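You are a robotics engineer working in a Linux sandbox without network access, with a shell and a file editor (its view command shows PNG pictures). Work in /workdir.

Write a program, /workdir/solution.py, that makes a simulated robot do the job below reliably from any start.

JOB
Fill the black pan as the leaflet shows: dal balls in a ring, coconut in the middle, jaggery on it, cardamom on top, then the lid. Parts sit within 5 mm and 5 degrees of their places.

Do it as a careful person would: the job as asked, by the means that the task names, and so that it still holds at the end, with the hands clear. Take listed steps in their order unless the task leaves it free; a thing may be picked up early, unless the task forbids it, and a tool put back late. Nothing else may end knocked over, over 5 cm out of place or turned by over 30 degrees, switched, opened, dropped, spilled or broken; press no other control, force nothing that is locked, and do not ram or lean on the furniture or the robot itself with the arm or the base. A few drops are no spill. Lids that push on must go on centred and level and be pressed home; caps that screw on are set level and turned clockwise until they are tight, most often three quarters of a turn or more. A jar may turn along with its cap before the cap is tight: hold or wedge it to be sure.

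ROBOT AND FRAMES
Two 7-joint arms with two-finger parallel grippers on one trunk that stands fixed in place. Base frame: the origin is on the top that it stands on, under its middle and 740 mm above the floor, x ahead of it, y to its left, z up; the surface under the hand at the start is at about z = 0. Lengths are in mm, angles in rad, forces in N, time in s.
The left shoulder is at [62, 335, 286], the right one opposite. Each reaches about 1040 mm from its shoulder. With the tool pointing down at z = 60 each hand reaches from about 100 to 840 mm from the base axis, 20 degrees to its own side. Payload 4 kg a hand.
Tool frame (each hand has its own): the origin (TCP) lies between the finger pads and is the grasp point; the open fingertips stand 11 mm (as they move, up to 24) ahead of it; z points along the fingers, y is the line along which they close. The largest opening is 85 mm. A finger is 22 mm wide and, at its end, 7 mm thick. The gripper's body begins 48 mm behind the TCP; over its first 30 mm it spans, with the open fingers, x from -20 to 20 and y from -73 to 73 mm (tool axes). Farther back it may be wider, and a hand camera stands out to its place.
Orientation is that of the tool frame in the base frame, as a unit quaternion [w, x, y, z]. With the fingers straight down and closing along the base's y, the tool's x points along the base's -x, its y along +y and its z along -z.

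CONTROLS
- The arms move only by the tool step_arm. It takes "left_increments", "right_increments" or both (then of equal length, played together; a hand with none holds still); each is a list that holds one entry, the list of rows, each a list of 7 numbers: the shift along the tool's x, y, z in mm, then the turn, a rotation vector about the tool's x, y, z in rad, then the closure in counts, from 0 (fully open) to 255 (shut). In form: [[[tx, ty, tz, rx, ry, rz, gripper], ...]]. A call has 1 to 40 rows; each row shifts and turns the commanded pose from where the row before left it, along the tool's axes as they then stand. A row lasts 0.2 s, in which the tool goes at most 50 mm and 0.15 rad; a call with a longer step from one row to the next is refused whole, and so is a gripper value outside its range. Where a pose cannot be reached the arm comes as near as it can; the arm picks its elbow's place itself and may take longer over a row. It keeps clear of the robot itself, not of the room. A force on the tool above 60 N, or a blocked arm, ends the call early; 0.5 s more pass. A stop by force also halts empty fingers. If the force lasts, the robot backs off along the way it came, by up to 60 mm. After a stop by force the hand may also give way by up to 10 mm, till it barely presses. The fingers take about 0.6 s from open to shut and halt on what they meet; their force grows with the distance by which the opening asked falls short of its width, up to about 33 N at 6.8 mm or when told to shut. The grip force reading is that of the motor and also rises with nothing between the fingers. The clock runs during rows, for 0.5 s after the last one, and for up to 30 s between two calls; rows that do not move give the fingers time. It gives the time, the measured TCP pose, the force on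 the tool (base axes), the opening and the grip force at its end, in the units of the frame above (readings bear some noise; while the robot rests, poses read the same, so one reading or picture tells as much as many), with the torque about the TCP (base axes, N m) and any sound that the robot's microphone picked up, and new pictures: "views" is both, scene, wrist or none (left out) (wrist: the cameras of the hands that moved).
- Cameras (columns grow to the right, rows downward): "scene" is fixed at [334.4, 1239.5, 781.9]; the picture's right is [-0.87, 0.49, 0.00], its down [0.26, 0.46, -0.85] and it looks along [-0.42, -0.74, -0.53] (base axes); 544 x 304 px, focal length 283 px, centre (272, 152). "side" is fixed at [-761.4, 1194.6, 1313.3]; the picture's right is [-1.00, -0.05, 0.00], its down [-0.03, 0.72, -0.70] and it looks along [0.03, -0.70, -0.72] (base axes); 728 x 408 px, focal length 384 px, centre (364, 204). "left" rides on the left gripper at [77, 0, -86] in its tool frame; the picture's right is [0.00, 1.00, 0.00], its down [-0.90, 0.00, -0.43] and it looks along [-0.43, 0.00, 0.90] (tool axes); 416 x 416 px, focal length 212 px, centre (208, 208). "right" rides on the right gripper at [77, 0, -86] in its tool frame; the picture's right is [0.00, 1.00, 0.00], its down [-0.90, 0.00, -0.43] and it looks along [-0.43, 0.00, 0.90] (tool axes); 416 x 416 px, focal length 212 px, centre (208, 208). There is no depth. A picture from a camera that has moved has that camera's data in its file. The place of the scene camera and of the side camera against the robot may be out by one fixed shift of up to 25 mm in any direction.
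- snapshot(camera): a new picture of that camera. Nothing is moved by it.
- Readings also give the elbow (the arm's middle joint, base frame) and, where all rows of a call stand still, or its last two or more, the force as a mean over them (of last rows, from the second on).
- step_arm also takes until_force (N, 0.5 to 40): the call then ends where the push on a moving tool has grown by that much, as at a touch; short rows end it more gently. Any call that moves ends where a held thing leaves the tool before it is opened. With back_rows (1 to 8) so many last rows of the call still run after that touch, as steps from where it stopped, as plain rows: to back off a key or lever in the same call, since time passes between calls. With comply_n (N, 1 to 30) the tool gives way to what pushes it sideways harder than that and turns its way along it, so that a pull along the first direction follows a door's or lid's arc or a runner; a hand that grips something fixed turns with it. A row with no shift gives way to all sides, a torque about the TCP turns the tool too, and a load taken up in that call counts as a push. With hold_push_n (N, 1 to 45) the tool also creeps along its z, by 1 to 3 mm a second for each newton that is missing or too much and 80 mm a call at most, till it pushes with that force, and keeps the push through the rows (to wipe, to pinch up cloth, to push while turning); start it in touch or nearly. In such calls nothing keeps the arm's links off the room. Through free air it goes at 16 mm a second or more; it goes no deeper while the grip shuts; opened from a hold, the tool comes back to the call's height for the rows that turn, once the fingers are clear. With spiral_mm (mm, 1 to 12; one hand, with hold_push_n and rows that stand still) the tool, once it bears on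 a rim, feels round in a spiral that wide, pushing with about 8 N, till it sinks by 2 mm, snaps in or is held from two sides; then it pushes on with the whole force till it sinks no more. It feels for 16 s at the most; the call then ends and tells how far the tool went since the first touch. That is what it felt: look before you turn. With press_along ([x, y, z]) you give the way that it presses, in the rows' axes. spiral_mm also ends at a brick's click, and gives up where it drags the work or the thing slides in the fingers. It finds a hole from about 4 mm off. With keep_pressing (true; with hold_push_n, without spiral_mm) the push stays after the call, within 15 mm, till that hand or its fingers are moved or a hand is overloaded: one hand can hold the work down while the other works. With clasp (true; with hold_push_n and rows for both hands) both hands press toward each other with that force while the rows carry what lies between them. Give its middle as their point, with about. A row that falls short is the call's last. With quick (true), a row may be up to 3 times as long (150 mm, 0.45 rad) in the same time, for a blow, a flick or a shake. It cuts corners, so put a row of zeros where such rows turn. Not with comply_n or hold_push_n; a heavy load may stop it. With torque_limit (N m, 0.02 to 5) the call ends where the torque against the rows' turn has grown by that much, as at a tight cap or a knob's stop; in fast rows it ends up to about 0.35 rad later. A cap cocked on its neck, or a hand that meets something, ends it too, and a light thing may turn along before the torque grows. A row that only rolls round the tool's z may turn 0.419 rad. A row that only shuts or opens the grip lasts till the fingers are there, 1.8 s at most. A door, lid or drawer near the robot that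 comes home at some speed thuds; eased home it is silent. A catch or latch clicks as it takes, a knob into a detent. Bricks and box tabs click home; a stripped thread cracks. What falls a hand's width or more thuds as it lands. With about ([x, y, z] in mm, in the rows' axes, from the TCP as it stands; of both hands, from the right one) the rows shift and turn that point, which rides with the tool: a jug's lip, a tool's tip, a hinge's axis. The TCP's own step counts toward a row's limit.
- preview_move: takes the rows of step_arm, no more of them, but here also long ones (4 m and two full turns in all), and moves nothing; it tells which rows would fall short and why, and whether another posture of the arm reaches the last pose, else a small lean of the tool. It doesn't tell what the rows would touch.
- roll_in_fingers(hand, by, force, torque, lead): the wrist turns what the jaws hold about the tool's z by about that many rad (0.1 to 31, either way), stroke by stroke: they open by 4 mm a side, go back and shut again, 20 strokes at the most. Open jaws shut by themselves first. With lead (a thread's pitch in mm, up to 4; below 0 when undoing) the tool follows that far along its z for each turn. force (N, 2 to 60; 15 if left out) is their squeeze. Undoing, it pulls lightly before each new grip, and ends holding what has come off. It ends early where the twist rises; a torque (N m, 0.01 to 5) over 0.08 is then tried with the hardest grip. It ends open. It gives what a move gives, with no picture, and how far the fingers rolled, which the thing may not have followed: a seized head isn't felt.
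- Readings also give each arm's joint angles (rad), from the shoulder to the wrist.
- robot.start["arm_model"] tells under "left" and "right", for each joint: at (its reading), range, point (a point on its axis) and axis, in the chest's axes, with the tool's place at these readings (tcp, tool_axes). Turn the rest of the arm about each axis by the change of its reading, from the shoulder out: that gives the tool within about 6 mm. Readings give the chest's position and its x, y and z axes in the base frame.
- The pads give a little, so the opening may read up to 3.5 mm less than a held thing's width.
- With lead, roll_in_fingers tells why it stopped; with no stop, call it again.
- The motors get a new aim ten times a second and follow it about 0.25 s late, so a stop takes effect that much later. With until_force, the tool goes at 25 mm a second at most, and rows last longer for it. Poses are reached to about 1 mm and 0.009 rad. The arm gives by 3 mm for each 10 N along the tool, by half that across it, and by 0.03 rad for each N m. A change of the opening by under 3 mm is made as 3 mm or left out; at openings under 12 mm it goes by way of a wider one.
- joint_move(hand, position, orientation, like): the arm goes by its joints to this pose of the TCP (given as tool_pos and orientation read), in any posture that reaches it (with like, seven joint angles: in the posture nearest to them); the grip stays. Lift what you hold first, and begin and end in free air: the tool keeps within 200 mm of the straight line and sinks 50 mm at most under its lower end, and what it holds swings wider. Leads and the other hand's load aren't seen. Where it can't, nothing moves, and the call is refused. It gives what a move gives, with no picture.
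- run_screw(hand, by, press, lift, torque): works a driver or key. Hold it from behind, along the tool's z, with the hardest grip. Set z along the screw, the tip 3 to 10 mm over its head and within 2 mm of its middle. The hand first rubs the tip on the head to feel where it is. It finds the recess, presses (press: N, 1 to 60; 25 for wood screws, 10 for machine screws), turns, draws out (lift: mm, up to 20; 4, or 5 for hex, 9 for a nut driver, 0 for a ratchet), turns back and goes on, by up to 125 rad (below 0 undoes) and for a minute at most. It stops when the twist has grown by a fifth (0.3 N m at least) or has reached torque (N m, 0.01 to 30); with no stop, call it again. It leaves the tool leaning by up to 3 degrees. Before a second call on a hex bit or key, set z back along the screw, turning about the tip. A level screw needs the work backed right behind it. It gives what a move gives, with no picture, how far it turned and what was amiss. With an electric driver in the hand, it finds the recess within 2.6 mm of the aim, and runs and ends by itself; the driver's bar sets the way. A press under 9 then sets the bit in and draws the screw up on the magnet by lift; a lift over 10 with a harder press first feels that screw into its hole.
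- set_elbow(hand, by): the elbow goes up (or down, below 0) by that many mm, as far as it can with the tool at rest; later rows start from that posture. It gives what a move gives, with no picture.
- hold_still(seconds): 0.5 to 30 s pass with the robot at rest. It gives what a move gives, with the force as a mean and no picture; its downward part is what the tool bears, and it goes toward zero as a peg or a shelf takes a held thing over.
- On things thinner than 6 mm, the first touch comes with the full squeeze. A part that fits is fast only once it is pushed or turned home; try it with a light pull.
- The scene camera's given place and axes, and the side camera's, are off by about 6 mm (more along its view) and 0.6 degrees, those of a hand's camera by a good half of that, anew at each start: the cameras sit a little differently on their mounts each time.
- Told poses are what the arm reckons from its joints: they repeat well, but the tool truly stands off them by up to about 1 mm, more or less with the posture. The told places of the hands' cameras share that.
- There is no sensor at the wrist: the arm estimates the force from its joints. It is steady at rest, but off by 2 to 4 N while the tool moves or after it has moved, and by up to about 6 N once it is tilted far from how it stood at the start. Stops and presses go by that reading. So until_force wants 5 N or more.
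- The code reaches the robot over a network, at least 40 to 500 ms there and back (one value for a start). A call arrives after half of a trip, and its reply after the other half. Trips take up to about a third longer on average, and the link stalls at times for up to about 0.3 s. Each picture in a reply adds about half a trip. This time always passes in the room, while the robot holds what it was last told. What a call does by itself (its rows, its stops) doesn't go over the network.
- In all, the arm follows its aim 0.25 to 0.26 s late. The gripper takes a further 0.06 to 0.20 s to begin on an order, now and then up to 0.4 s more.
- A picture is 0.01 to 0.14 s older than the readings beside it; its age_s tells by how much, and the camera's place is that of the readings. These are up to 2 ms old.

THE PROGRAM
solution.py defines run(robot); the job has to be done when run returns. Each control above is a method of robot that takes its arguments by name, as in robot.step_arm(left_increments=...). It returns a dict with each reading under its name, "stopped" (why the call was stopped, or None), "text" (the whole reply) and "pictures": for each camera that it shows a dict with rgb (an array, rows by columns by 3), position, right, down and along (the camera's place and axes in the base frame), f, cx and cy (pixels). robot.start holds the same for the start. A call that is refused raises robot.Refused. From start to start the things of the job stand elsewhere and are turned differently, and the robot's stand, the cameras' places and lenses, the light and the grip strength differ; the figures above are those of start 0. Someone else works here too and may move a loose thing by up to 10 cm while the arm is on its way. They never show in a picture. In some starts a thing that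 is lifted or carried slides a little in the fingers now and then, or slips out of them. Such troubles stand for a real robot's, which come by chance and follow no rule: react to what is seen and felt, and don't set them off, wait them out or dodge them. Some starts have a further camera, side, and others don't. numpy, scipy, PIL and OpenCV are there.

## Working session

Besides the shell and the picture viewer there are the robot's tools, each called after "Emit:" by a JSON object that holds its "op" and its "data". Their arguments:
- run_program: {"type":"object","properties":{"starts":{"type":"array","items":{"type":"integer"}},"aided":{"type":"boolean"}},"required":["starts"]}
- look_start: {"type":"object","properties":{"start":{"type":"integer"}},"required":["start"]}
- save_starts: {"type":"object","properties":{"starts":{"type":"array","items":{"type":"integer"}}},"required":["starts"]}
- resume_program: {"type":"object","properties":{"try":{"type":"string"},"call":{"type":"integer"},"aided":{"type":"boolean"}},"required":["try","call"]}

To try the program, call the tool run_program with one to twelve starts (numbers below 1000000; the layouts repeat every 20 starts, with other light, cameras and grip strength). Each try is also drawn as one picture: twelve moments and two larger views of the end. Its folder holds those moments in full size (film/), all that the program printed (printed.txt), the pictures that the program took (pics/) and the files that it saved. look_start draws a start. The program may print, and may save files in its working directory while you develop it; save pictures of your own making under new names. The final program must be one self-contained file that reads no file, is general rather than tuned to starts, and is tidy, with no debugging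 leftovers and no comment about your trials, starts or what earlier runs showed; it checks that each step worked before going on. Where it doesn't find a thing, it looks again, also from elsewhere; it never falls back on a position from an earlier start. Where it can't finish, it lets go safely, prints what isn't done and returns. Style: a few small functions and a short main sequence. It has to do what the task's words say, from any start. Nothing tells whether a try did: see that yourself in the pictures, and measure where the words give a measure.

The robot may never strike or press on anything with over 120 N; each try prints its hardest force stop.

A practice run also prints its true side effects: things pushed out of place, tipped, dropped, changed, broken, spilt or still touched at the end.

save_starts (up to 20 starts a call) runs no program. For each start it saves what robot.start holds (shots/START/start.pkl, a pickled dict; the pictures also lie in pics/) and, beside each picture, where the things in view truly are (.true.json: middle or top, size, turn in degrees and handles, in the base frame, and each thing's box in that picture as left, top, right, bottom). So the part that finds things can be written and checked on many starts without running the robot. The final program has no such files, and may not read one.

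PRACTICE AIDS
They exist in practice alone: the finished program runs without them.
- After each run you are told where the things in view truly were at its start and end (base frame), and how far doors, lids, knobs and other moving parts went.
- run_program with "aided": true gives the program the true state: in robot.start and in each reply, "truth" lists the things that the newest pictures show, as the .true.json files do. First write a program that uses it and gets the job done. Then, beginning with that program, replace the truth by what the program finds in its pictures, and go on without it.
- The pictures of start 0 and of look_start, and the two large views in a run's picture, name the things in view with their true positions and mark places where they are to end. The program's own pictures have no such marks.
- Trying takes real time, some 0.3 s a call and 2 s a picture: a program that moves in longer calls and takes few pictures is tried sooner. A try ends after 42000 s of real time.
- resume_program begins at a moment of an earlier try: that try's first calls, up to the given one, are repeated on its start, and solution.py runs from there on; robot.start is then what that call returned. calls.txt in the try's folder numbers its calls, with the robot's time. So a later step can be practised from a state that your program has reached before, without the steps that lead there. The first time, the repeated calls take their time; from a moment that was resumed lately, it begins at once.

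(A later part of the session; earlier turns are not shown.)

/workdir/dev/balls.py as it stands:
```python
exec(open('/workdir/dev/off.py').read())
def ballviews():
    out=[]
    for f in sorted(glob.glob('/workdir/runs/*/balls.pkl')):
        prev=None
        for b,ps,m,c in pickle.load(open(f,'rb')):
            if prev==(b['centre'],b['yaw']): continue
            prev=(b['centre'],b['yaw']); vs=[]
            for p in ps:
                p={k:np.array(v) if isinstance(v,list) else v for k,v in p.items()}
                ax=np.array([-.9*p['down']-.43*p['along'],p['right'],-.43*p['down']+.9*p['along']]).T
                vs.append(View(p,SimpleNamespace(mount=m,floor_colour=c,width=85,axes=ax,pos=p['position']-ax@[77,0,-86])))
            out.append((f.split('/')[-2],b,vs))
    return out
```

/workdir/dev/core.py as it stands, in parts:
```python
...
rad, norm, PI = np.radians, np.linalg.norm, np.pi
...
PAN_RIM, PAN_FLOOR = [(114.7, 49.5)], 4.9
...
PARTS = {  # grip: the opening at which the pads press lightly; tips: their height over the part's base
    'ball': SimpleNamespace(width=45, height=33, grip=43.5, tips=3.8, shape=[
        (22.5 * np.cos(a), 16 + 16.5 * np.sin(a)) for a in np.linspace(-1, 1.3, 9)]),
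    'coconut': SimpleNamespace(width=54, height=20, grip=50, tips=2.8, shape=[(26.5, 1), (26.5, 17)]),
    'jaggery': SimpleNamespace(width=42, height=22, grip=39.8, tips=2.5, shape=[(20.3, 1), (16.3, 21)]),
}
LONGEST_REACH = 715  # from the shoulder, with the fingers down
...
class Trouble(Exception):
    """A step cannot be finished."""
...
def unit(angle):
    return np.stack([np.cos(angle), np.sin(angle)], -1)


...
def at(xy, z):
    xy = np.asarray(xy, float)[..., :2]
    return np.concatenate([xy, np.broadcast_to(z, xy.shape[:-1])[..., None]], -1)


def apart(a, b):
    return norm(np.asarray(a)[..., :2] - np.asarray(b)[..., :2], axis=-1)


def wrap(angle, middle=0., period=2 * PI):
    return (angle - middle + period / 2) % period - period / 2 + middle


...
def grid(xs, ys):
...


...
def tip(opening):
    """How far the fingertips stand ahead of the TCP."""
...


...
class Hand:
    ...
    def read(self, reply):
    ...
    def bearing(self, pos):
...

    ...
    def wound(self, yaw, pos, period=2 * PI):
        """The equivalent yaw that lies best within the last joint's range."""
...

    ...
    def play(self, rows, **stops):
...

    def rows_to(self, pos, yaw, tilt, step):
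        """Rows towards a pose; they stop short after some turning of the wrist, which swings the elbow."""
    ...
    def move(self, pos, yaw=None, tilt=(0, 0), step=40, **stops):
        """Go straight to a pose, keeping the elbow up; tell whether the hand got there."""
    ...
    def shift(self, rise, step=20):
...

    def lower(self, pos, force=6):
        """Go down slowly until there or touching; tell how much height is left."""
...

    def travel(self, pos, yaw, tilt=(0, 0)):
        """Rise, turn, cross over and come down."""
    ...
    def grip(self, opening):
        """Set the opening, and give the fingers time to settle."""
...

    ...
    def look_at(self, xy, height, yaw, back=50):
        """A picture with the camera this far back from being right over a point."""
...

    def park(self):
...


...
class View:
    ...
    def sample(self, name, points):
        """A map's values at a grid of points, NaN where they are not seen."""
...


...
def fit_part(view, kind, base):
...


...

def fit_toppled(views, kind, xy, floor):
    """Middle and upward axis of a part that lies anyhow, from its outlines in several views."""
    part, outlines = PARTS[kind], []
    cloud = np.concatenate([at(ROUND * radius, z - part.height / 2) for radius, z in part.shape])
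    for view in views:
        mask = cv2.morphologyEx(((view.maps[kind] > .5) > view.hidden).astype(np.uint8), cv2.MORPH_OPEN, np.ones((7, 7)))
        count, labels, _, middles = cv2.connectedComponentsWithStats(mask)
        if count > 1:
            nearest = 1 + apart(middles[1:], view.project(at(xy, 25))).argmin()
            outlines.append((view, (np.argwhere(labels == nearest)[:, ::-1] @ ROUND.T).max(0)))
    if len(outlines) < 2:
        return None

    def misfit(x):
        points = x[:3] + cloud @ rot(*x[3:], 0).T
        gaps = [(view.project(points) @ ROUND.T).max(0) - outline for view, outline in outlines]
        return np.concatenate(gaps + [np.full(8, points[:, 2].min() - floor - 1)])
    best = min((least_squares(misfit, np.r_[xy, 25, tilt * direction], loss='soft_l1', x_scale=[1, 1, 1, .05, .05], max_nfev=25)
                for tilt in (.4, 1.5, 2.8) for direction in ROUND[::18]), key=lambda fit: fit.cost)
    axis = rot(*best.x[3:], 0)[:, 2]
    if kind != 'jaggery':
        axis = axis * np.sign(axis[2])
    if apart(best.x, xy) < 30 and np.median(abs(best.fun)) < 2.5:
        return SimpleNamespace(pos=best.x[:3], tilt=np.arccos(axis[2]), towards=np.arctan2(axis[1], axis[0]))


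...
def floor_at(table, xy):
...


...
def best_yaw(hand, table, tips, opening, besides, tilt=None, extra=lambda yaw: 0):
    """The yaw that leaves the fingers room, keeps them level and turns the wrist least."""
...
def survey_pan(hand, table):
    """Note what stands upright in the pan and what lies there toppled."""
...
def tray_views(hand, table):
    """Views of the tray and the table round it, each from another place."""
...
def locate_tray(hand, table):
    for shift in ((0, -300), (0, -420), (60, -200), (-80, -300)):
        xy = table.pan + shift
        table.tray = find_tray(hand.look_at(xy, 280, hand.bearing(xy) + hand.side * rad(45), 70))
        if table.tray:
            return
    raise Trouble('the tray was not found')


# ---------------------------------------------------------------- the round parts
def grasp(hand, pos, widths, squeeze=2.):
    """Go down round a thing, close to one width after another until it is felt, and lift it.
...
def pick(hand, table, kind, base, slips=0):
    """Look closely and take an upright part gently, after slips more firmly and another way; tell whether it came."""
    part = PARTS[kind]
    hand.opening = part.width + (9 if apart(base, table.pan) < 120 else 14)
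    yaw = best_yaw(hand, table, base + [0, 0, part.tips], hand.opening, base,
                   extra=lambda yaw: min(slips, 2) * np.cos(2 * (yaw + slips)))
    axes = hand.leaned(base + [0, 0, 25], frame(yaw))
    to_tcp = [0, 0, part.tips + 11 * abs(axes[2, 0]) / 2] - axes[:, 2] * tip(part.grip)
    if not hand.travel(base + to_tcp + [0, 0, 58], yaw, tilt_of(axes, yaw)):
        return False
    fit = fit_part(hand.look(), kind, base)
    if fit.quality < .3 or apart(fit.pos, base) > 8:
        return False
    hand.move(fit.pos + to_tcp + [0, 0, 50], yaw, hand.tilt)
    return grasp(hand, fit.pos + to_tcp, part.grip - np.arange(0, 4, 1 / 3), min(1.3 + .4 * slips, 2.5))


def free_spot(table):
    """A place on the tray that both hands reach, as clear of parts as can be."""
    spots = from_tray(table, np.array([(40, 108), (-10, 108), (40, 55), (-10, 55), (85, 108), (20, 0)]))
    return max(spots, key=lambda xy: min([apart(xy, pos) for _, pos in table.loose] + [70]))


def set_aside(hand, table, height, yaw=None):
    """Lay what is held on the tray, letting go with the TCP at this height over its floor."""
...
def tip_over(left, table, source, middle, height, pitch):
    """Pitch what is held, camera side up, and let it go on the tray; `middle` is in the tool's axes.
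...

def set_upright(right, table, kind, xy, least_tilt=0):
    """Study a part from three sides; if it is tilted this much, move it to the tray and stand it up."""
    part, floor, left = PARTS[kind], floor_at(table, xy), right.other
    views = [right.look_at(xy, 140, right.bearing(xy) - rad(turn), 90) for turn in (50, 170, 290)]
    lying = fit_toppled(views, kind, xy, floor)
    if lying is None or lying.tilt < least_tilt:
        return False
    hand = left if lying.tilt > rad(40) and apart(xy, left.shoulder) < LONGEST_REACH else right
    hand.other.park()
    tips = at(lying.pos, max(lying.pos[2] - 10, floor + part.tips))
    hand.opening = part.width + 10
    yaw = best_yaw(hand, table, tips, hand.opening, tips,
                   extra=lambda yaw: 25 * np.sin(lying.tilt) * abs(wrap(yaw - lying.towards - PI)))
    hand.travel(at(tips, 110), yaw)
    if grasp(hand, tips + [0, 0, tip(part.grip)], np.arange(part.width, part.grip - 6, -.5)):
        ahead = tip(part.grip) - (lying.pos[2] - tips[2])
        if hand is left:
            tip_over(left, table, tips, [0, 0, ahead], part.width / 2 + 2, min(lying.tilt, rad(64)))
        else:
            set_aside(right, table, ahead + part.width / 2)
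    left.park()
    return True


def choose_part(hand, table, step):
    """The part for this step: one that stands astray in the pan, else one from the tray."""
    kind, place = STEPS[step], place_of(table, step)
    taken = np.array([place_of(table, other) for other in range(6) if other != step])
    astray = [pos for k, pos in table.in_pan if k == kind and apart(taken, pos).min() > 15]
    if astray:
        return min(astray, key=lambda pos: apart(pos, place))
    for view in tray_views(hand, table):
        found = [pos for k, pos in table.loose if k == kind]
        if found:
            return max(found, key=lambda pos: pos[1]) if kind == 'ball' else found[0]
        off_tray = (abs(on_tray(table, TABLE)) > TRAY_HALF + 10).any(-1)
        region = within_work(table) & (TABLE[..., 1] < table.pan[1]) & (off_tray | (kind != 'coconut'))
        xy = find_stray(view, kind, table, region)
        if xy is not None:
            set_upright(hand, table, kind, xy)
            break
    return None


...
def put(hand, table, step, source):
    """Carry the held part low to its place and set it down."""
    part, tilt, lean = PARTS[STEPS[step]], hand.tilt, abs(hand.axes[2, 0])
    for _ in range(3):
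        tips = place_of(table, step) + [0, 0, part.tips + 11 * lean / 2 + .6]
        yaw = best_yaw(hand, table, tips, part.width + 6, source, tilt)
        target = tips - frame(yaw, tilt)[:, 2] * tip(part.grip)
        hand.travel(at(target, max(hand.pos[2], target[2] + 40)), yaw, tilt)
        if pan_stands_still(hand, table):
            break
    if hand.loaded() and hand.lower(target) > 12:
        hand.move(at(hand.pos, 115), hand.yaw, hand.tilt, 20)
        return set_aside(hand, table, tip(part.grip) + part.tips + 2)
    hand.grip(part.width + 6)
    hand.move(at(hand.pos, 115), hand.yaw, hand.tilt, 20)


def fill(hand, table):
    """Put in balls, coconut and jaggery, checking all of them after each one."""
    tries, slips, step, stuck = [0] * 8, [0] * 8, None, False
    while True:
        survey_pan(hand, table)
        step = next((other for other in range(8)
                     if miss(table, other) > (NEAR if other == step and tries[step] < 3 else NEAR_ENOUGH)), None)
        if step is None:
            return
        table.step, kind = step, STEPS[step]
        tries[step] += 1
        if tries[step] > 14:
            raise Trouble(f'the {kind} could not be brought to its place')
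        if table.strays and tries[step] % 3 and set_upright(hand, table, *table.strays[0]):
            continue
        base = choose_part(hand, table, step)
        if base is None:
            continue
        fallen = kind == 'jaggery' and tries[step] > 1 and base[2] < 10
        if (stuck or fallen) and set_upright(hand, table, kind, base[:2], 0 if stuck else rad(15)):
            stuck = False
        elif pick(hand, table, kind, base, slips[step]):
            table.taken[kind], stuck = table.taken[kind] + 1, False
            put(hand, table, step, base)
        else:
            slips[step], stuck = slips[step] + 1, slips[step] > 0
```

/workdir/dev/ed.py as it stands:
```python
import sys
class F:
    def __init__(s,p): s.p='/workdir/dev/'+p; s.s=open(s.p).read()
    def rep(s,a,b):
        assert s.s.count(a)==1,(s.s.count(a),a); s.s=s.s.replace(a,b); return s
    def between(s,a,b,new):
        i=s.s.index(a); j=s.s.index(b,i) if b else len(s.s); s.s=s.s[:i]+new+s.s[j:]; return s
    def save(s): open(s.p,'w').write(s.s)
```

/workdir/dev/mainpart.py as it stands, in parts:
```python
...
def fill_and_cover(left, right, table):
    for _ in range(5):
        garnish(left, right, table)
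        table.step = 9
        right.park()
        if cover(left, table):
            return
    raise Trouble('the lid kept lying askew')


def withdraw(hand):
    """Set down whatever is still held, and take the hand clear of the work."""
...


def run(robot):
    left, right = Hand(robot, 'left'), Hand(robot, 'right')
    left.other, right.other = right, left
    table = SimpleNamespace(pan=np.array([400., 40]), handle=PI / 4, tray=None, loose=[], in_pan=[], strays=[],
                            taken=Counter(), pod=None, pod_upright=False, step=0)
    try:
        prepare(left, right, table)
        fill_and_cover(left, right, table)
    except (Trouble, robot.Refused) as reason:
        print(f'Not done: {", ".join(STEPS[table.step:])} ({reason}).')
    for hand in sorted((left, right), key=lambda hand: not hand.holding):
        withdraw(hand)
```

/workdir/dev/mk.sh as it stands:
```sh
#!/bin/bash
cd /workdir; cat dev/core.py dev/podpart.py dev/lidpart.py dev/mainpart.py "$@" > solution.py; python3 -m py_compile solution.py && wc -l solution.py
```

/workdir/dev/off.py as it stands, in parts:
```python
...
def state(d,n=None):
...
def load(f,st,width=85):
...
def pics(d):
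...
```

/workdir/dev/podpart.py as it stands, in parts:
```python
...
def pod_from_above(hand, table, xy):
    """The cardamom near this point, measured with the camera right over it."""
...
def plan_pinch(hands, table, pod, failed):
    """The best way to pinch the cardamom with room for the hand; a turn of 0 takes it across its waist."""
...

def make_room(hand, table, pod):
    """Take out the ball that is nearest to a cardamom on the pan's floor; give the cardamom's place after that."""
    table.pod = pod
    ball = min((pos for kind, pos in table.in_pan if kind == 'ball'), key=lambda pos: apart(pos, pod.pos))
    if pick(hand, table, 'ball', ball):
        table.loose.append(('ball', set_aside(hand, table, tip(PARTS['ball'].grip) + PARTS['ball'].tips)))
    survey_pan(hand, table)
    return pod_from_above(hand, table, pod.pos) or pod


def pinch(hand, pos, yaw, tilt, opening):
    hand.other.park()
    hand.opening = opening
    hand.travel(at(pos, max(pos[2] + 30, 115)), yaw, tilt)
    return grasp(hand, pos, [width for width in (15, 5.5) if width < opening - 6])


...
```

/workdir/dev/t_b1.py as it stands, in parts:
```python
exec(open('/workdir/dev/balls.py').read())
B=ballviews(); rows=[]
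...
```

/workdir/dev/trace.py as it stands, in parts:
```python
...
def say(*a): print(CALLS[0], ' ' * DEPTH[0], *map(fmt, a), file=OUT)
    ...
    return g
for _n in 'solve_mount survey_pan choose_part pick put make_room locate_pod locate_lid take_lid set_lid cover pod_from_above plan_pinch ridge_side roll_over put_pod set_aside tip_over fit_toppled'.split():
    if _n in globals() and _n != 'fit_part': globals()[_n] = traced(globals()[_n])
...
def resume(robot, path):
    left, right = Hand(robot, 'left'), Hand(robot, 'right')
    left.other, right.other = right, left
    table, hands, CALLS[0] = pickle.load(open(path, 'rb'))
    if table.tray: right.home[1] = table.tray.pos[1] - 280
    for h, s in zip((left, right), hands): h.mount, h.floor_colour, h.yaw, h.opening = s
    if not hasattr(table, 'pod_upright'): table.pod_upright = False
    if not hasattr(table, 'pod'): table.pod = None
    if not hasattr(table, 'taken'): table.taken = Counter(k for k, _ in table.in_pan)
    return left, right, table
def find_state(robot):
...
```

View /tmp/c.png

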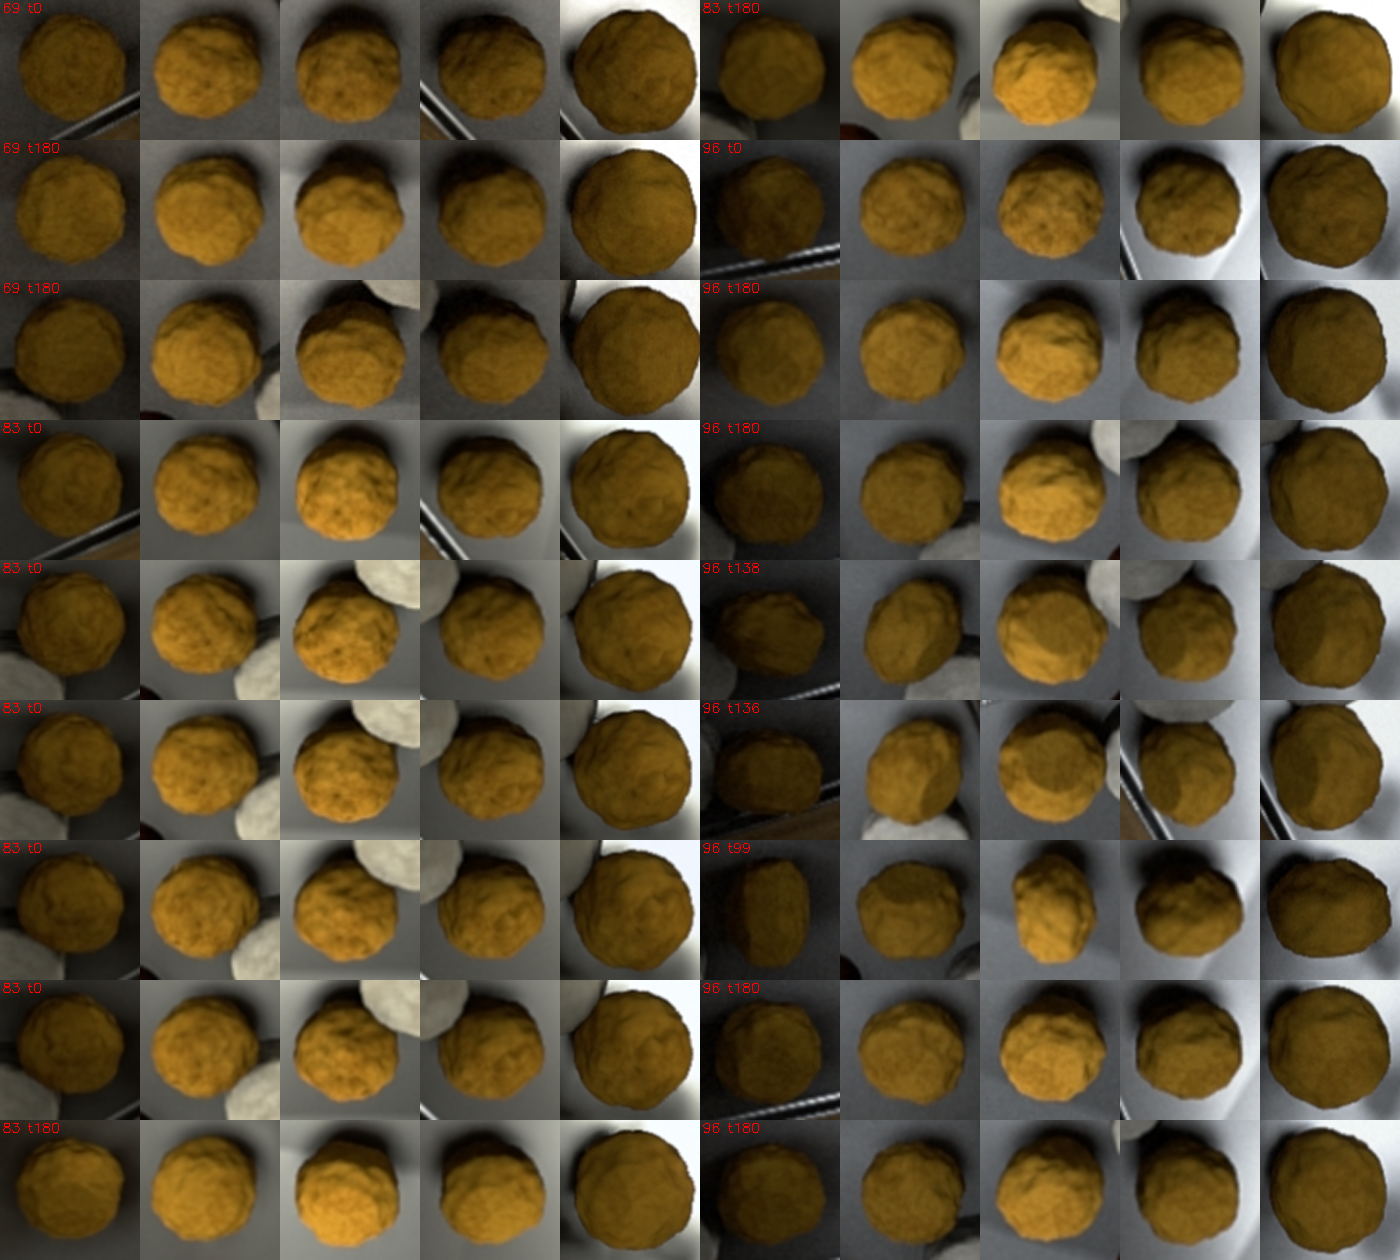

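```bash
cd /workdir && cat > dev/t_b2.py <<'E'
exec(open('/workdir/dev/balls.py').read())
g=grid(*[np.arange(-9,9.1,.5)]*2); inside=norm(g,axis=-1)<9
A=np.c_[np.ones(inside.sum()),g[inside]]
def patch(v,top):
    p=np.nan_to_num(v.sample('light',top+at(g,0)))
    p=cv2.GaussianBlur(p,(0,0),1.6)[inside]
    return p-A@np.linalg.lstsq(A,p,rcond=None)[0]
for d,b,vs in ballviews():
    c=np.array(b['centre']); 
    ps=np.array([patch(v,at(c,36.5)) for v in vs])
    L=fit_toppled(vs[:4],'ball',c[:2],4.2)
    print(d[-2:],b['tilt'],np.round(ps.std(1)*1000),round(ps.mean(0).std()*1000), L and (L.pos-c,round(np.degrees(L.tilt))))
E
python3 dev/t_b2.py
```

```text
69 0 [47. 53. 57. 48. 64.] 40 (array([-0.2,  1.5, -0.2]), 4)
69 180 [29. 28. 34. 36. 49.] 30 (array([-0.1,  1.5,  0.9]), 12)
69 180 [30. 29. 31. 30. 35.] 26 (array([-0.7,  0.9,  2. ]), 15)
83 0 [45. 54. 55. 51. 57.] 47 (array([ 0.2,  1.3, -1.5]), 1)
83 0 [47. 51. 55. 52. 60.] 48 (array([-0.2,  2.1, -1.1]), 2)
83 0 [56. 51. 57. 49. 65.] 49 (array([-0.3,  2. , -0.7]), 4)
83 0 [68. 62. 65. 55. 80.] 60 (array([-0.1,  1.7, -0.9]), 3)
83 0 [64. 62. 63. 59. 73.] 59 (array([-0.1,  1.8, -0.7]), 5)
83 180 [27. 28. 29. 26. 31.] 25 (array([-0.4,  1.6,  0.4]), 10)
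83 180 [27. 27. 29. 26. 39.] 27 (array([-0. ,  1.7,  0.1]), 3)
96 0 [88. 53. 58. 56. 57.] 57 (array([ 1.2, -0.3, -1.5]), 1)
96 180 [31. 28. 28. 28. 30.] 26 (array([ 0.8, -0.4, -0.4]), 3)
96 180 [40. 27. 31. 28. 29.] 27 (array([ 1.3, -0.8,  1.3]), 2)
96 138 [91. 83. 66. 74. 89.] 35 (array([ 1.7, -0.6,  0.1]), 40)
96 136 [65. 75. 78. 83. 97.] 43 (array([ 2.4, -1. ,  0.3]), 42)
96 99 [46. 37. 42. 76. 98.] 37 (array([ 1. , -0.4, -0.3]), 76)
96 180 [36. 32. 29. 29. 35.] 29 (array([ 0.4, -0.8,  1.2]), 13)
96 180 [40. 26. 30. 28. 28.] 28 (array([ 1.7, -0.5,  1.2]), 3)
```

```bash
cd /workdir && cat > dev/t_b3.py <<'E'
exec(open('/workdir/dev/balls.py').read())
import re
g=grid(*[np.arange(-12,12.1,.5)]*2)
def feats(vs,top):
    out=[]
    for ch,sig,R in (('g',1.6,9),('r',1.6,9),('r',2.5,9),('r',2.5,10.5),('g',2.5,10.5),('r',4,10)):
        inside=norm(g,axis=-1)<R; A=np.c_[np.ones(inside.sum()),g[inside]]
        ps=[]
        for v in vs:
            v.maps['r']=np.log(v.rgb[...,0]+4); v.maps['g']=v.maps['light']
            ps.append(np.nan_to_num(v.sample(ch,top+at(g,0))))
        p=cv2.GaussianBlur(np.mean(ps,0),(0,0),sig)[inside]
        out.append((p-A@np.linalg.lstsq(A,p,rcond=None)[0]).std()*1000)
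    return np.array(out)
for d,b,vs in ballviews():
    if b['tilt'] in (0,180):
        L=fit_toppled(vs[:4],'ball',np.array(b['centre'][:2]),4.2)
        print(d[-2:],b['tilt'],feats(vs[:4],at(L.pos,37)),feats(vs[4:],at(L.pos,37)))
seen={}
for d in sorted(glob.glob('runs/03[4-8]_*')+glob.glob('runs/04[15]_*')):
    if os.path.exists(d+'/trace.txt') and 'solve_mount' in open(d+'/trace.txt').read() and glob.glob(d+'/state*'): seen[d.split('start')[1]]=d
ALL=[]
for d in seen.values():
    P=pics(d); st=state(d,-1); F=[]
    for l in open(d+'/trace.txt'):
        m=re.match(r'(\d+) +pick \(R T ball \[(.*?)\] 0\) -> True',l)
        if m and len(F)<6:
            k=max(c for c in P if c<=int(m[1])); v=load(P[k],st,59); base=np.array(m[2].split(),float)
            fit=fit_part(v,'ball',base); F.append(feats([v],fit.pos+[0,0,32.5]))
    if F: ALL+=F; print(d[5:],np.min(F,0),end=' | ')
print(); print(np.percentile(ALL,[0,1,5,50],axis=0))
E
python3 dev/t_b3.py
```

```text
69 0 [50.1 38.7 33.2 35.5 47.2 26. ] [54.1 47.2 40.7 48.  54.7 36.5]
69 180 [27.9 20.8 17.8 19.8 26.1 15.5] [49.1 43.3 39.4 45.1 49.9 38.6]
69 180 [27.3 20.6 17.5 19.1 25.  15.2] [36.2 28.6 23.4 26.9 31.7 20.8]
83 0 [47.8 39.5 34.3 38.2 46.9 28.4] [57.3 50.5 42.4 47.2 52.5 36. ]
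83 0 [52.6 42.6 37.2 38.4 48.6 28.9] [58.1 51.8 44.3 47.7 52.5 36.9]
83 0 [51.3 41.6 36.1 40.3 50.  29.6] [64.5 57.2 49.4 53.1 61.  40.7]
83 0 [49.  40.  34.7 41.2 50.5 29.9] [64.5 57.1 49.1 59.  68.1 43.9]
83 0 [48.8 40.  34.5 40.9 50.1 29.5] [61.8 54.5 46.2 53.5 61.6 39.1]
83 180 [24.3 18.1 15.3 16.1 22.  11.8] [32.5 28.3 24.7 29.  31.1 23. ]
83 180 [25.2 19.4 16.8 18.4 23.6 14.9] [39.5 35.3 32.3 37.9 41.  32.1]
96 0 [52.9 41.6 36.  40.9 52.9 29.9] [55.5 51.1 41.5 47.3 50.  31.9]
96 180 [25.6 19.6 16.7 19.  24.2 15.2] [30.8 25.4 21.3 25.  28.4 21.4]
96 180 [27.9 19.8 17.  19.7 26.7 15.8] [30.9 26.  22.1 28.8 30.9 24.6]
96 180 [28.4 20.2 17.5 19.9 27.4 15.9] [35.9 28.8 25.7 33.8 38.9 29.1]
96 180 [27.8 20.3 17.2 19.1 26.  15.8] [28.5 23.  18.9 25.  28.2 21.8]
045_start69 [49.8 39.3 34.2 37.5 46.  25.7] | 045_start81 [57.6 45.5 37.8 39.6 50.2 29.2] | 045_start82 [51.6 41.6 35.1 42.5 50.8 32.7] | 045_start83 [45.7 35.9 30.7 40.4 49.1 31.3] | 045_start86 [53.3 43.2 36.2 40.4 50.7 30. ] | 045_start87 [49.2 37.5 31.  37.6 48.8 29.1] | 045_start90 [48.7 35.5 28.1 38.  50.9 25. ] | 045_start94 [52.7 39.1 33.1 39.  50.7 29.1] | 045_start96 [49.1 43.4 36.7 42.7 47.4 29.8] | 045_start98 [49.2 37.2 32.1 39.2 49.7 29.8] | 
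[[45.7 35.5 28.1 37.5 46.  25. ]
 [47.5 35.7 29.4 37.5 46.8 25.5]
 [49.2 37.2 31.  39.  49.1 29.1]
 [63.3 48.5 41.3 50.7 67.  38. ]]
```

```bash
cd /workdir && cat > /tmp/e.py <<'E'
import sys; sys.path.insert(0,'/workdir/dev')
from ed import F
f=F('core.py')
f.rep('''def fit_toppled(views, kind, xy, floor):''','''def is_smooth(views, top):
    """Whether a ball is smooth round this point, as it is on its flat base and nowhere else."""
    around = grid(*[np.arange(-12, 12.1, .5)] * 2)
    patch = np.nan_to_num(np.mean([view.sample('light', top + at(around, 0)) for view in views], 0))
    inside = norm(around, axis=-1) < 9
    light, plane = cv2.GaussianBlur(patch, (0, 0), 1.6)[inside], at(around[inside], 1)
    return np.std(light - plane @ np.linalg.lstsq(plane, light, rcond=None)[0]) < .037


def fit_toppled(views, kind, xy, floor):''')
f.rep("loss='soft_l1', x_scale=[1, 1, 1, .05, .05], max_nfev=25)","loss='cauchy', x_scale=[1, 1, 1, .05, .05], max_nfev=30)")
f.rep('''    if kind != 'jaggery':
        axis = axis * np.sign(axis[2])
''','''    if kind != 'jaggery':
        axis = axis * np.sign(axis[2])
    if kind == 'ball' and (axis[2] < .9 or is_smooth(views, at(best.x, floor + part.height))):
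        axis = -axis  # a ball that comes to rest on a slant has its base uppermost
''')
f.between("def set_upright(","def choose_part(",'''def set_upright(right, table, kind, xy, least_tilt=0):
    """Study a part from four sides; if it is tilted this much, move it to the tray and turn it towards upright."""
    part, floor, left = PARTS[kind], floor_at(table, xy), right.other
    views = [right.look_at(xy, 120, right.bearing(xy) - rad(turn), 110) for turn in (45, 135, 225, 315)]
    lying = fit_toppled(views, kind, xy, floor)
    if lying is None or lying.tilt < least_tilt:
        return False
    hand = left if lying.tilt > rad(40) and apart(xy, left.shoulder) < LONGEST_REACH else right
    hand.other.park()
    tips = at(lying.pos, max(lying.pos[2] - 10, floor + part.tips))
    hand.opening = part.width + 10
    yaw = best_yaw(hand, table, tips, hand.opening, tips,
                   extra=lambda yaw: min(25 * np.sin(lying.tilt) * abs(wrap(yaw - lying.towards - PI)), 10))
    hand.travel(at(tips, 110), yaw)
    if grasp(hand, tips + [0, 0, tip(part.grip)], np.arange(part.width, part.height - 3, -.5)):
        ahead = tip(part.grip) - (lying.pos[2] - tips[2])
        swing = rad(41) if kind == 'ball' and lying.tilt > rad(118) else min(lying.tilt, rad(64))  # from rest to rest
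        tilt = lying.tilt - swing * (hand is left)
        height = max(radius * np.sin(tilt) + (part.height / 2 - z) * np.cos(tilt) for radius, z in part.shape) + 1
        if hand is left:
            tip_over(left, table, tips, [0, 0, ahead], height, swing)
        else:
            set_aside(right, table, ahead + height)
    left.park()
    return True


def undisturbed(table, pos):
    """Whether a part stands where it first stood or was set down, and so has not fallen."""
    return any(apart(pos, known) < 6 for known in table.undisturbed)


''')
f.rep('''        found = [pos for k, pos in table.loose if k == kind]
        if found:
            return max(found, key=lambda pos: pos[1]) if kind == 'ball' else found[0]
''','''        found = [pos for k, pos in table.loose if k == kind]
        if found:
            return max(found, key=lambda pos: (undisturbed(table, pos), pos[1])) if kind == 'ball' else found[0]
''')
f.rep('''        if table.tray:
            return
    raise Trouble('the tray was not found')''','''        if table.tray:
            next(tray_views(hand, table))
            table.undisturbed = [pos for _, pos in table.loose]
            return
    raise Trouble('the tray was not found')''')
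f.rep('''    hand.move(fit.pos + to_tcp + [0, 0, 50], yaw, hand.tilt)
''','''    table.undisturbed = [pos for pos in table.undisturbed if apart(pos, base) > 12]
    hand.move(fit.pos + to_tcp + [0, 0, 50], yaw, hand.tilt)
''')
f.rep('''    hand.grip(part.width + 6)
    hand.move(at(hand.pos, 115), hand.yaw, hand.tilt, 20)


def fill''','''    table.undisturbed += [tips] * hand.holding
    hand.grip(part.width + 6)
    hand.move(at(hand.pos, 115), hand.yaw, hand.tilt, 20)


def fill''')
f.rep("fallen = kind == 'jaggery' and tries[step] > 1 and base[2] < 10","fallen = kind != 'coconut' and base[2] < 10 and not undisturbed(table, base)")
f.rep("0 if stuck else rad(15)","0 if stuck else rad(18)")
f.rep("if tries[step] > 14:","if tries[step] > 20:")
f.save()
F('mainpart.py').rep("taken=Counter(), pod=None,","undisturbed=[], taken=Counter(), pod=None,").save()
F('trace.py').rep("    if not hasattr(table, 'pod'):","    if not hasattr(table, 'undisturbed'): table.undisturbed = [p for _, p in table.in_pan + table.loose]\n    if not hasattr(table, 'pod'):").rep("set_aside tip_over fit_toppled","set_aside tip_over fit_toppled draw_inward").save()
E
python3 /tmp/e.py; python3 dev/t_b2.py | cut -c1-7,35-; cat > dev/t_top2.py <<'E'
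exec(open('/workdir/dev/off.py').read())
d='runs/045_start69'; st=state(d,-1); P=pics(d)
for grp in ((206,209,212),(279,282,285),(381,384,387),(455,458,461),(698,701,704)):
    L=fit_toppled([load(P[n],st,55) for n in grp],'ball',np.array([468,-98.]),0); print(L.pos,np.degrees([L.tilt,L.towards]))
E
python3 dev/t_top2.py
```

```text
69 0 [4ay([-0.2,  1.4, -0.4]), 3)
69 180 rray([-0.1,  1.5,  1. ]), 170)
69 180 rray([-0.6,  1. ,  2. ]), 165)
83 0 [4ay([ 0.3,  1.4, -1.3]), 2)
83 0 [4ay([-0. ,  2.2, -1.1]), 2)
83 0 [5ay([-0.2,  2. , -0.6]), 4)
83 0 [6ay([-0.1,  1.7, -0.9]), 3)
83 0 [6ay([ 0. ,  1.8, -0.7]), 4)
83 180 rray([-0.3,  1.7,  0.6]), 168)
83 180 rray([-0.1,  1.9,  0.1]), 176)
96 0 [8ay([ 1.2, -0.5, -1.5]), 1)
96 180 rray([ 0.8, -0.4, -0.4]), 178)
96 180 rray([ 1.3, -0.8,  1.3]), 177)
96 138 rray([ 2.1, -1.3,  0.7]), 138)
96 136 rray([ 2.3, -1.2, -0. ]), 137)
96 99 [ray([ 1.1, -0.5, -0.4]), 105)
96 180 rray([ 0.6, -1. ,  0.4]), 168)
96 180 rray([ 1.8, -0.6,  1.2]), 177)
[464.2 -92.6  21.6] [127.2 -95.5]
[465.1 -91.5  23.9] [106.9  78.3]
[ 470.8 -100.8   24.8] [ 141.6 -144.5]
[469.2 -99.9  25.5] [ 141.3 -138.9]
[ 470.8 -100.    21.8] [ 132.9 -133.1]
```

```bash
cd /workdir && cat > /tmp/e.py <<'E'
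import sys; sys.path.insert(0,'/workdir/dev')
from ed import F
f=F('core.py')
f.rep("np.array([(40, 108), (-10, 108), (40, 55), (-10, 55), (85, 108), (20, 0)])","np.array([(x, y) for y in (108, 70, 35, 0) for x in (40, 0, -35, 80)])")
f.rep('''    table.undisturbed = [pos for pos in table.undisturbed if apart(pos, base) > 12]
''','''    table.undisturbed = [pos for pos in table.undisturbed if apart(pos, base) > 12]
    table.loose = [(other, pos) for other, pos in table.loose if apart(pos, base) > 12]
''')
f.save()
f=F('podpart.py')
f.between("def make_room(","def pinch(",'''def draw_inward(hand, table, pod):
    """Press a fingertip on a cardamom that lies at the foot of the pan's wall, and draw it away from there."""
    outward = np.arctan2(*(pod.pos[:2] - table.pan)[::-1])
    above = at(table.pan + 88.5 * unit(outward), 115)
    hand.opening = 6
    hand.travel(above, hand.wound(outward + PI / 2, above, PI))
    hand.lower(at(above, PAN_FLOOR + tip(6) + 3))
    hand.play(hand.rows_to(hand.pos - at(24 * unit(outward), 0), hand.yaw, hand.tilt, 2), hold_push_n=5)
    hand.shift(80)


def make_room(hand, table, pod):
    """Make way to a cardamom on the pan's floor by taking out a ball or drawing it off the wall; give its new place."""
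    table.pod = pod
    ball = min((pos for kind, pos in table.in_pan if kind == 'ball'), key=lambda pos: apart(pos, pod.pos), default=None)
    if ball is None or apart(ball, pod.pos) > 60 and apart(pod.pos, table.pan) > 85:
        draw_inward(hand, table, pod)
    elif pick(hand, table, 'ball', ball):
        table.loose.append(('ball', set_aside(hand, table, tip(PARTS['ball'].grip) + PARTS['ball'].tips)))
    survey_pan(hand, table)
    return pod_from_above(hand, table, (table.pod or pod).pos) or pod


''')
f.rep('''        for _ in range(3):
            if pod.pos[2] == PAN_FLOOR and plan_pinch([right, left], table, pod, failed).gap < 1.5:
''','''        for _ in range(5):
            at_wall = apart(pod.pos, table.pan) > 91
            if pod.pos[2] == PAN_FLOOR and (at_wall or plan_pinch([right, left], table, pod, failed).gap < 1.5):
''')
f.save()
E
python3 /tmp/e.py; grep -n "def floor_at" -A8 dev/core.py
cat > dev/tail_q.py <<'E'


def dev_run(robot):
    left, right, table = find_state(robot)
    try: fill_and_cover(left, right, table)
    except Trouble as e: say('TROUBLE', str(e))
    for hand in (left, right): withdraw(hand)
E
ls runs/045_start69/state19* runs/045_start82/state105*; echo 045_start69/state197.pkl > dev/resume.txt; dev/mk.sh dev/trace.py dev/tail_q.py
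```

```text
545:def floor_at(table, xy):
546-    if apart(xy, table.pan) < PAN_RIM[0][0]:
547-        return PAN_FLOOR
548-    return TRAY_FLOOR if (abs(on_tray(table, xy)) < TRAY_HALF).all() else 0.
549-
550-
551-def place_of(table, step):
552-    """Where the base of this step's part belongs."""
553-    if step < 6:
runs/045_start69/state197.pkl
runs/045_start82/state1055.pkl
1291 solution.py
```

Emit:
{"op": "resume_program", "data": {"try": "045_start69", "call": 197, "aided": true}}

```text
start 69: the program ran to its end; ended at 1894 s after 744 calls; force stops 0; side effects: none; picture: runs/047_start69/film.png
truly, at the start (base frame, mm): black puran pan middle [407.0, 41.0, 25.0], turned -94.0 degrees; dal ball middle [283.0, -212.0, 21.0], turned 85.0 degrees; dal ball middle [277.0, -287.0, 21.0], turned 135.0 degrees; dal ball middle [358.0, -218.0, 21.0], turned -175.0 degrees; dal ball middle [351.0, -293.0, 21.0], turned -125.0 degrees; dal ball middle [433.0, -225.0, 21.0], turned -75.0 degrees; dal ball middle [426.0, -300.0, 21.0], turned -25.0 degrees; coconut cake middle [407.0, -399.0, 14.0], turned 85.0 degrees; jaggery block middle [323.0, -368.0, 15.0], turned 85.0 degrees; large cardamom middle [357.0, -446.0, 8.0], turned 86.0 degrees; glass lid middle [381.0, 298.0, 34.0], turned -94.0 degrees; puran leaflet middle [634.0, -141.0, 133.0], turned -94.0 degrees; orange t-shirt middle [377.0, -618.0, 36.0], its own corners (two of the hem, then the upper outer ends) [[373.0, -539.0, 5.0], [381.0, -611.0, 5.0], [279.0, -667.0, 5.0], [454.0, -563.0, 5.0]], the middle of its top edge [355.0, -702.0, 9.0], 21% lying open; washing basket middle [368.0, -615.0, 40.0], turned 180.0 degrees; ingredient tray middle [349.0, -318.0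, 9.0], turned -95.0 degrees
truly, at the end (base frame, mm): black puran pan middle [407.0, 41.0, 25.0], turned -94.0 degrees; dal ball middle [431.0, 38.0, 22.0], turned 112.0 degrees; dal ball middle [308.0, -21.0, 22.0], turned 158.0 degrees; dal ball middle [375.0, 77.0, 22.0], turned 147.0 degrees; dal ball middle [365.0, -60.0, 22.0], turned -160.0 degrees; dal ball middle [311.0, 49.0, 22.0], turned -94.0 degrees; dal ball middle [426.0, -28.0, 22.0], turned 135.0 degrees; coconut cake middle [370.0, 10.0, 15.0], turned 174.0 degrees; jaggery block middle [368.0, 8.0, 36.0], turned 140.0 degrees; glass lid middle [369.0, 7.0, 76.0], turned -94.0 degrees; orange t-shirt middle [377.0, -622.0, 36.0], its own corners (two of the hem, then the upper outer ends) [[372.0, -542.0, 5.0], [381.0, -614.0, 5.0], [279.0, -671.0, 5.0], [454.0, -567.0, 5.0]], the middle of its top edge [354.0, -706.0, 9.0], 20% lying open; washing basket middle [368.0, -618.0, 40.0], turned -180.0 degrees; red napkin middle [393.0, 529.0, 15.0], its own corners [[360.0, 499.0, 1.0], [303.0, 559.0, 7.0], [362.0, 590.0, 3.0], [485.0, 433.0, 1.0]], 33% lying open; ingredient tray middle [349.0, -318.0, 9.0], turned -95.0 degrees
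```

```bash
cd /workdir && grep -vE "grip|elbow|   pan" runs/047_start69/trace.txt | cut -c1-170
```

```text
223   fit_toppled (ball [ 454. -102.] 0.00) -> <pos=[464.4 -90.   24.8] tilt=2.38 towards=-2.42>
279  choose_part (R T 5) -> None
287  choose_part (R T 5) -> [465.7 -88.4   0. ]
305  fit_toppled (ball [465.7 -88.4] 0.00) -> <pos=[462.8 -88.1  24. ] tilt=1.76 towards=-2.33>
357  STOP 3 (left hand): the held thing left the tool; the commanded pose is now
371  choose_part (R T 5) -> [464.  -91.1   0. ]
389  fit_toppled (ball [464.  -91.1] 0.00) -> <pos=[463.2 -88.3  23.9] tilt=1.85 towards=-2.53>
442  STOP 3 (left hand): the held thing left the tool; the commanded pose is now
458  choose_part (R T 5) -> [ 432.  -125.3    0. ]
476  fit_toppled (ball [ 432.  -125.3] 0.00) -> <pos=[ 430.4 -128.    23.7] tilt=2.36 towards=1.33>
501  STOP 3 (left hand): the held thing left the tool; the commanded pose is now
517  choose_part (R T 5) -> [ 426.4 -109.2    0. ]
535  fit_toppled (ball [ 426.4 -109.2] 0.00) -> <pos=[ 424.5 -114.1   22.8] tilt=2.69 towards=0.40>
569  STOP 3 (left hand): the held thing left the tool; the commanded pose is now
583  choose_part (R T 5) -> [ 437.4 -111.     0. ]
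601  fit_toppled (ball [ 437.4 -111. ] 0.00) -> <pos=[ 439.4 -114.2   22.4] tilt=2.17 towards=2.03>
636  tip_over (L T [ 439.4 -114.2   12.4] 23.46 0.72) -> None
648  choose_part (R T 5) -> [ 389.6 -331.9    4.2]
666  fit_toppled (ball [ 389.6 -331.9] 4.20) -> <pos=[ 387.4 -330.4   25.9] tilt=1.86 towards=-1.17>
682  STOP 6 (right hand): the held thing left the tool; the commanded pose is no
694  set_aside (R T 34.57) -> [ 398.4 -214.1    4.2]
703  choose_part (R T 5) -> [ 401.5 -213.6    4.2]
721  fit_toppled (ball [ 401.5 -213.6] 4.20) -> <pos=[ 399.6 -213.    25.7] tilt=1.62 towards=1.39>
742  STOP 5 (left hand): the held thing left the tool; the commanded pose is now
756  tip_over (L T [ 399.6 -213.    15.7] 19.46 1.12) -> None
768  choose_part (R T 5) -> [ 383.  -318.3    4.2]
786  fit_toppled (ball [ 383.  -318.3] 4.20) -> <pos=[ 382.4 -317.    20.4] tilt=0.08 towards=0.51>
798  pick (R T ball [ 383.  -318.3    4.2] 0) -> True
803  put (R T 5 [ 383.  -318.3    4.2]) -> None
810  choose_part (R T 6) -> [ 406.7 -397.7    4.2]
818   STOP 1 (right hand): the held thing left the tool; the commanded pose is no
819  pick (R T coconut [ 406.7 -397.7    4.2] 0) -> True
824  put (R T 6 [ 406.7 -397.7    4.2]) -> None
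832  choose_part (R T 7) -> [ 322.5 -368.1    4.2]
844  pick (R T jaggery [ 322.5 -368.1    4.2] 0) -> True
850  put (R T 7 [ 322.5 -368.1    4.2]) -> None
856   pod_from_above (R T [477.7 -26.9   4.9]) -> None
856      truth None
864   pod_from_above (R T [ 355.5 -445.4    4.2]) -> <pos=[ 356.6 -446.     4.2] axis=-0.08>
864      truth ([357.0, -446.0, 8.0], 86.0, 0)
864  locate_pod (R T) -> <pos=[ 356.6 -446.     4.2] axis=-0.08>
864  plan_pinch () -> <hand=R tips=[ 356.6 -446.     3.4] pos=[ 356.6 -446.    27.4] yaw=-3.22 tilt=[0. 0.] opening=17.00 square=True gap=3.82 cost=0.22>
868  STOP 18 (right hand): the force on the tool changed by as much as was asked
892  ridge_side (R T) -> 0
900  put_pod (R T) -> True
906   pod_from_above (R T [377.3   2.1   4.9]) -> <pos=[370.9   7.6  46.9] axis=-0.08>
906      truth ([370.0, 8.0, 51.0], -94.0, 0)
906  locate_pod (R T) -> <pos=[370.9   7.6  46.9] axis=-0.08>
916   locate_lid (L T [369.  298.6]) -> <pos=[380.  298.6  11. ] tilt=[-0. -0.] quality=0.90>
923   take_lid (L T <pos=[380.  298.6  11. ] tilt=[-0. -0.] quality=0.90>) -> True
929    STOP 5 (left hand): the force on the tool changed by as much as was asked; 
930   set_lid (L T None) -> None
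939   locate_lid (L T [368.8   8.1 109.2]) -> <pos=[369.    7.1  51.8] tilt=[-0. -0.] quality=0.94>
939  cover (L T) -> True
SCORE balls 1.0 0.7 2.4 0.8 0.4 2.2 z22 t0 | coc 1.5 z15 t0 | jag 1.7 z36 t0 | car 0.6 z51 t0 y0 | lid 1.7 z76 t0 y0
```

```bash
cd /workdir && awk '$1>=864 && $1<=875' runs/047_start69/trace.txt | cut -c1-140; awk '$1>=223 && $1<=636' runs/047_start69/trace.txt | grep -E "grip|fit_top" | awk '/fit_top/{print; next} $5>0.35{print}' | cut -c1-110; grep -E "plan_pinch|STOP|grip 5.5" runs/038_start9/trace.txt | cut -c1-170
```

```text
864   pod_from_above (R T [ 355.5 -445.4    4.2]) -> <pos=[ 356.6 -446.     4.2] axis=-0.08>
864      truth ([357.0, -446.0, 8.0], 86.0, 0)
864  locate_pod (R T) -> <pos=[ 356.6 -446.     4.2] axis=-0.08>
864  plan_pinch () -> <hand=R tips=[ 356.6 -446.     3.4] pos=[ 356.6 -446.    27.4] yaw=-3.22 tilt=[0. 0.] opening=17.00 square=True gap=3.
868  STOP 18 (right hand): the force on the tool changed by as much as was asked
870  grip 5.50 8.50 19.90 [ 356.8 -446.3   28.2] -185 j3 -0.02
223   fit_toppled (ball [ 454. -102.] 0.00) -> <pos=[464.4 -90.   24.8] tilt=2.38 towards=-2.42>
243   grip 42.50 42.50 0.40 [464.  -90.5  36.8] 129 j3 -0.27
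267   grip 36.50 36.70 0.90 [463.6 -90.3  36.5] 129 j3 -0.27
269   grip 36.00 36.70 2.10 [463.6 -90.3  36.6] 129 j3 -0.27
305  fit_toppled (ball [465.7 -88.4] 0.00) -> <pos=[462.8 -88.1  24. ] tilt=1.76 towards=-2.33>
351  grip 36.00 36.40 1.20 [462.5 -88.1  35.1] 129 j3 -0.27
353  grip 35.50 36.00 1.30 [462.5 -88.1  35.1] 129 j3 -0.27
355  grip 35.00 36.00 2.10 [462.5 -88.2  35.1] 129 j3 -0.27
389  fit_toppled (ball [464.  -91.1] 0.00) -> <pos=[463.2 -88.3  23.9] tilt=1.85 towards=-2.53>
434  grip 36.00 36.00 0.40 [462.  -89.   35.4] 129 j3 -0.28
436  grip 35.50 35.60 0.90 [462.4 -89.1  35.6] 129 j3 -0.28
438  grip 35.00 35.60 1.50 [462.4 -89.1  35.6] 129 j3 -0.28
440  grip 34.50 33.70 3.40 [462.7 -89.1  36.1] 129 j3 -0.28
476  fit_toppled (ball [ 432.  -125.3] 0.00) -> <pos=[ 430.4 -128.    23.7] tilt=2.36 towards=1.33>
495  grip 42.50 42.80 0.40 [ 430.5 -128.2   35.6] 104 j3 -0.30
497  grip 42.00 42.50 1.40 [ 430.5 -128.2   35.7] 104 j3 -0.30
499  grip 41.50 41.90 2.60 [ 430.4 -128.    35.7] 104 j3 -0.30
535  fit_toppled (ball [ 426.4 -109.2] 0.00) -> <pos=[ 424.5 -114.1   22.8] tilt=2.69 towards=0.40>
545  grip 45.00 45.20 0.70 [ 423.7 -114.3   35.3] 114 j3 -0.30
559  grip 41.50 41.60 0.40 [ 423.6 -114.3   35.2] 114 j3 -0.30
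561  grip 41.00 41.60 0.40 [ 423.6 -114.3   35.2] 114 j3 -0.30
563  grip 40.50 41.20 1.80 [ 423.6 -114.3   35.2] 114 j3 -0.30
565  grip 40.00 40.90 1.80 [ 423.6 -114.3   35.3] 114 j3 -0.30
567  grip 39.50 40.90 2.70 [ 423.6 -114.4   35.4] 114 j3 -0.31
601  fit_toppled (ball [ 437.4 -111. ] 0.00) -> <pos=[ 439.4 -114.2   22.4] tilt=2.17 towards=2.03>
617  grip 44.00 43.90 1.60 [ 439.7 -114.6   35. ] 115 j3 -0.30
621  grip 43.00 43.90 1.60 [ 439.7 -114.6   35. ] 115 j3 -0.30
623  grip 42.50 43.90 1.80 [ 439.7 -114.6   35.1] 115 j3 -0.30
625  grip 42.00 43.60 2.40 [ 439.7 -114.6   35.2] 115 j3 -0.30
270  plan_pinch () -> <hand=R tips=[ 356.  -445.4    3.4] pos=[ 356.  -445.4   27.4] yaw=-3.24 tilt=[0. 0.] opening=17.03 square=False cost=3.78>
275  grip 5.50 8.50 8.90 [ 355.4 -444.8   28.8] -185 j3 -0.03
293  plan_pinch () -> <hand=R tips=[ 398.6 -211.6    3.4] pos=[ 398.6 -211.6   27.4] yaw=-1.81 tilt=[0. 0.] opening=17.00 square=True cost=0.08>
297  STOP 18 (right hand): the force on the tool changed by as much as was asked
299  grip 5.50 8.50 8.20 [ 397.5 -212.7   28.1] -103 j3 -0.04
```

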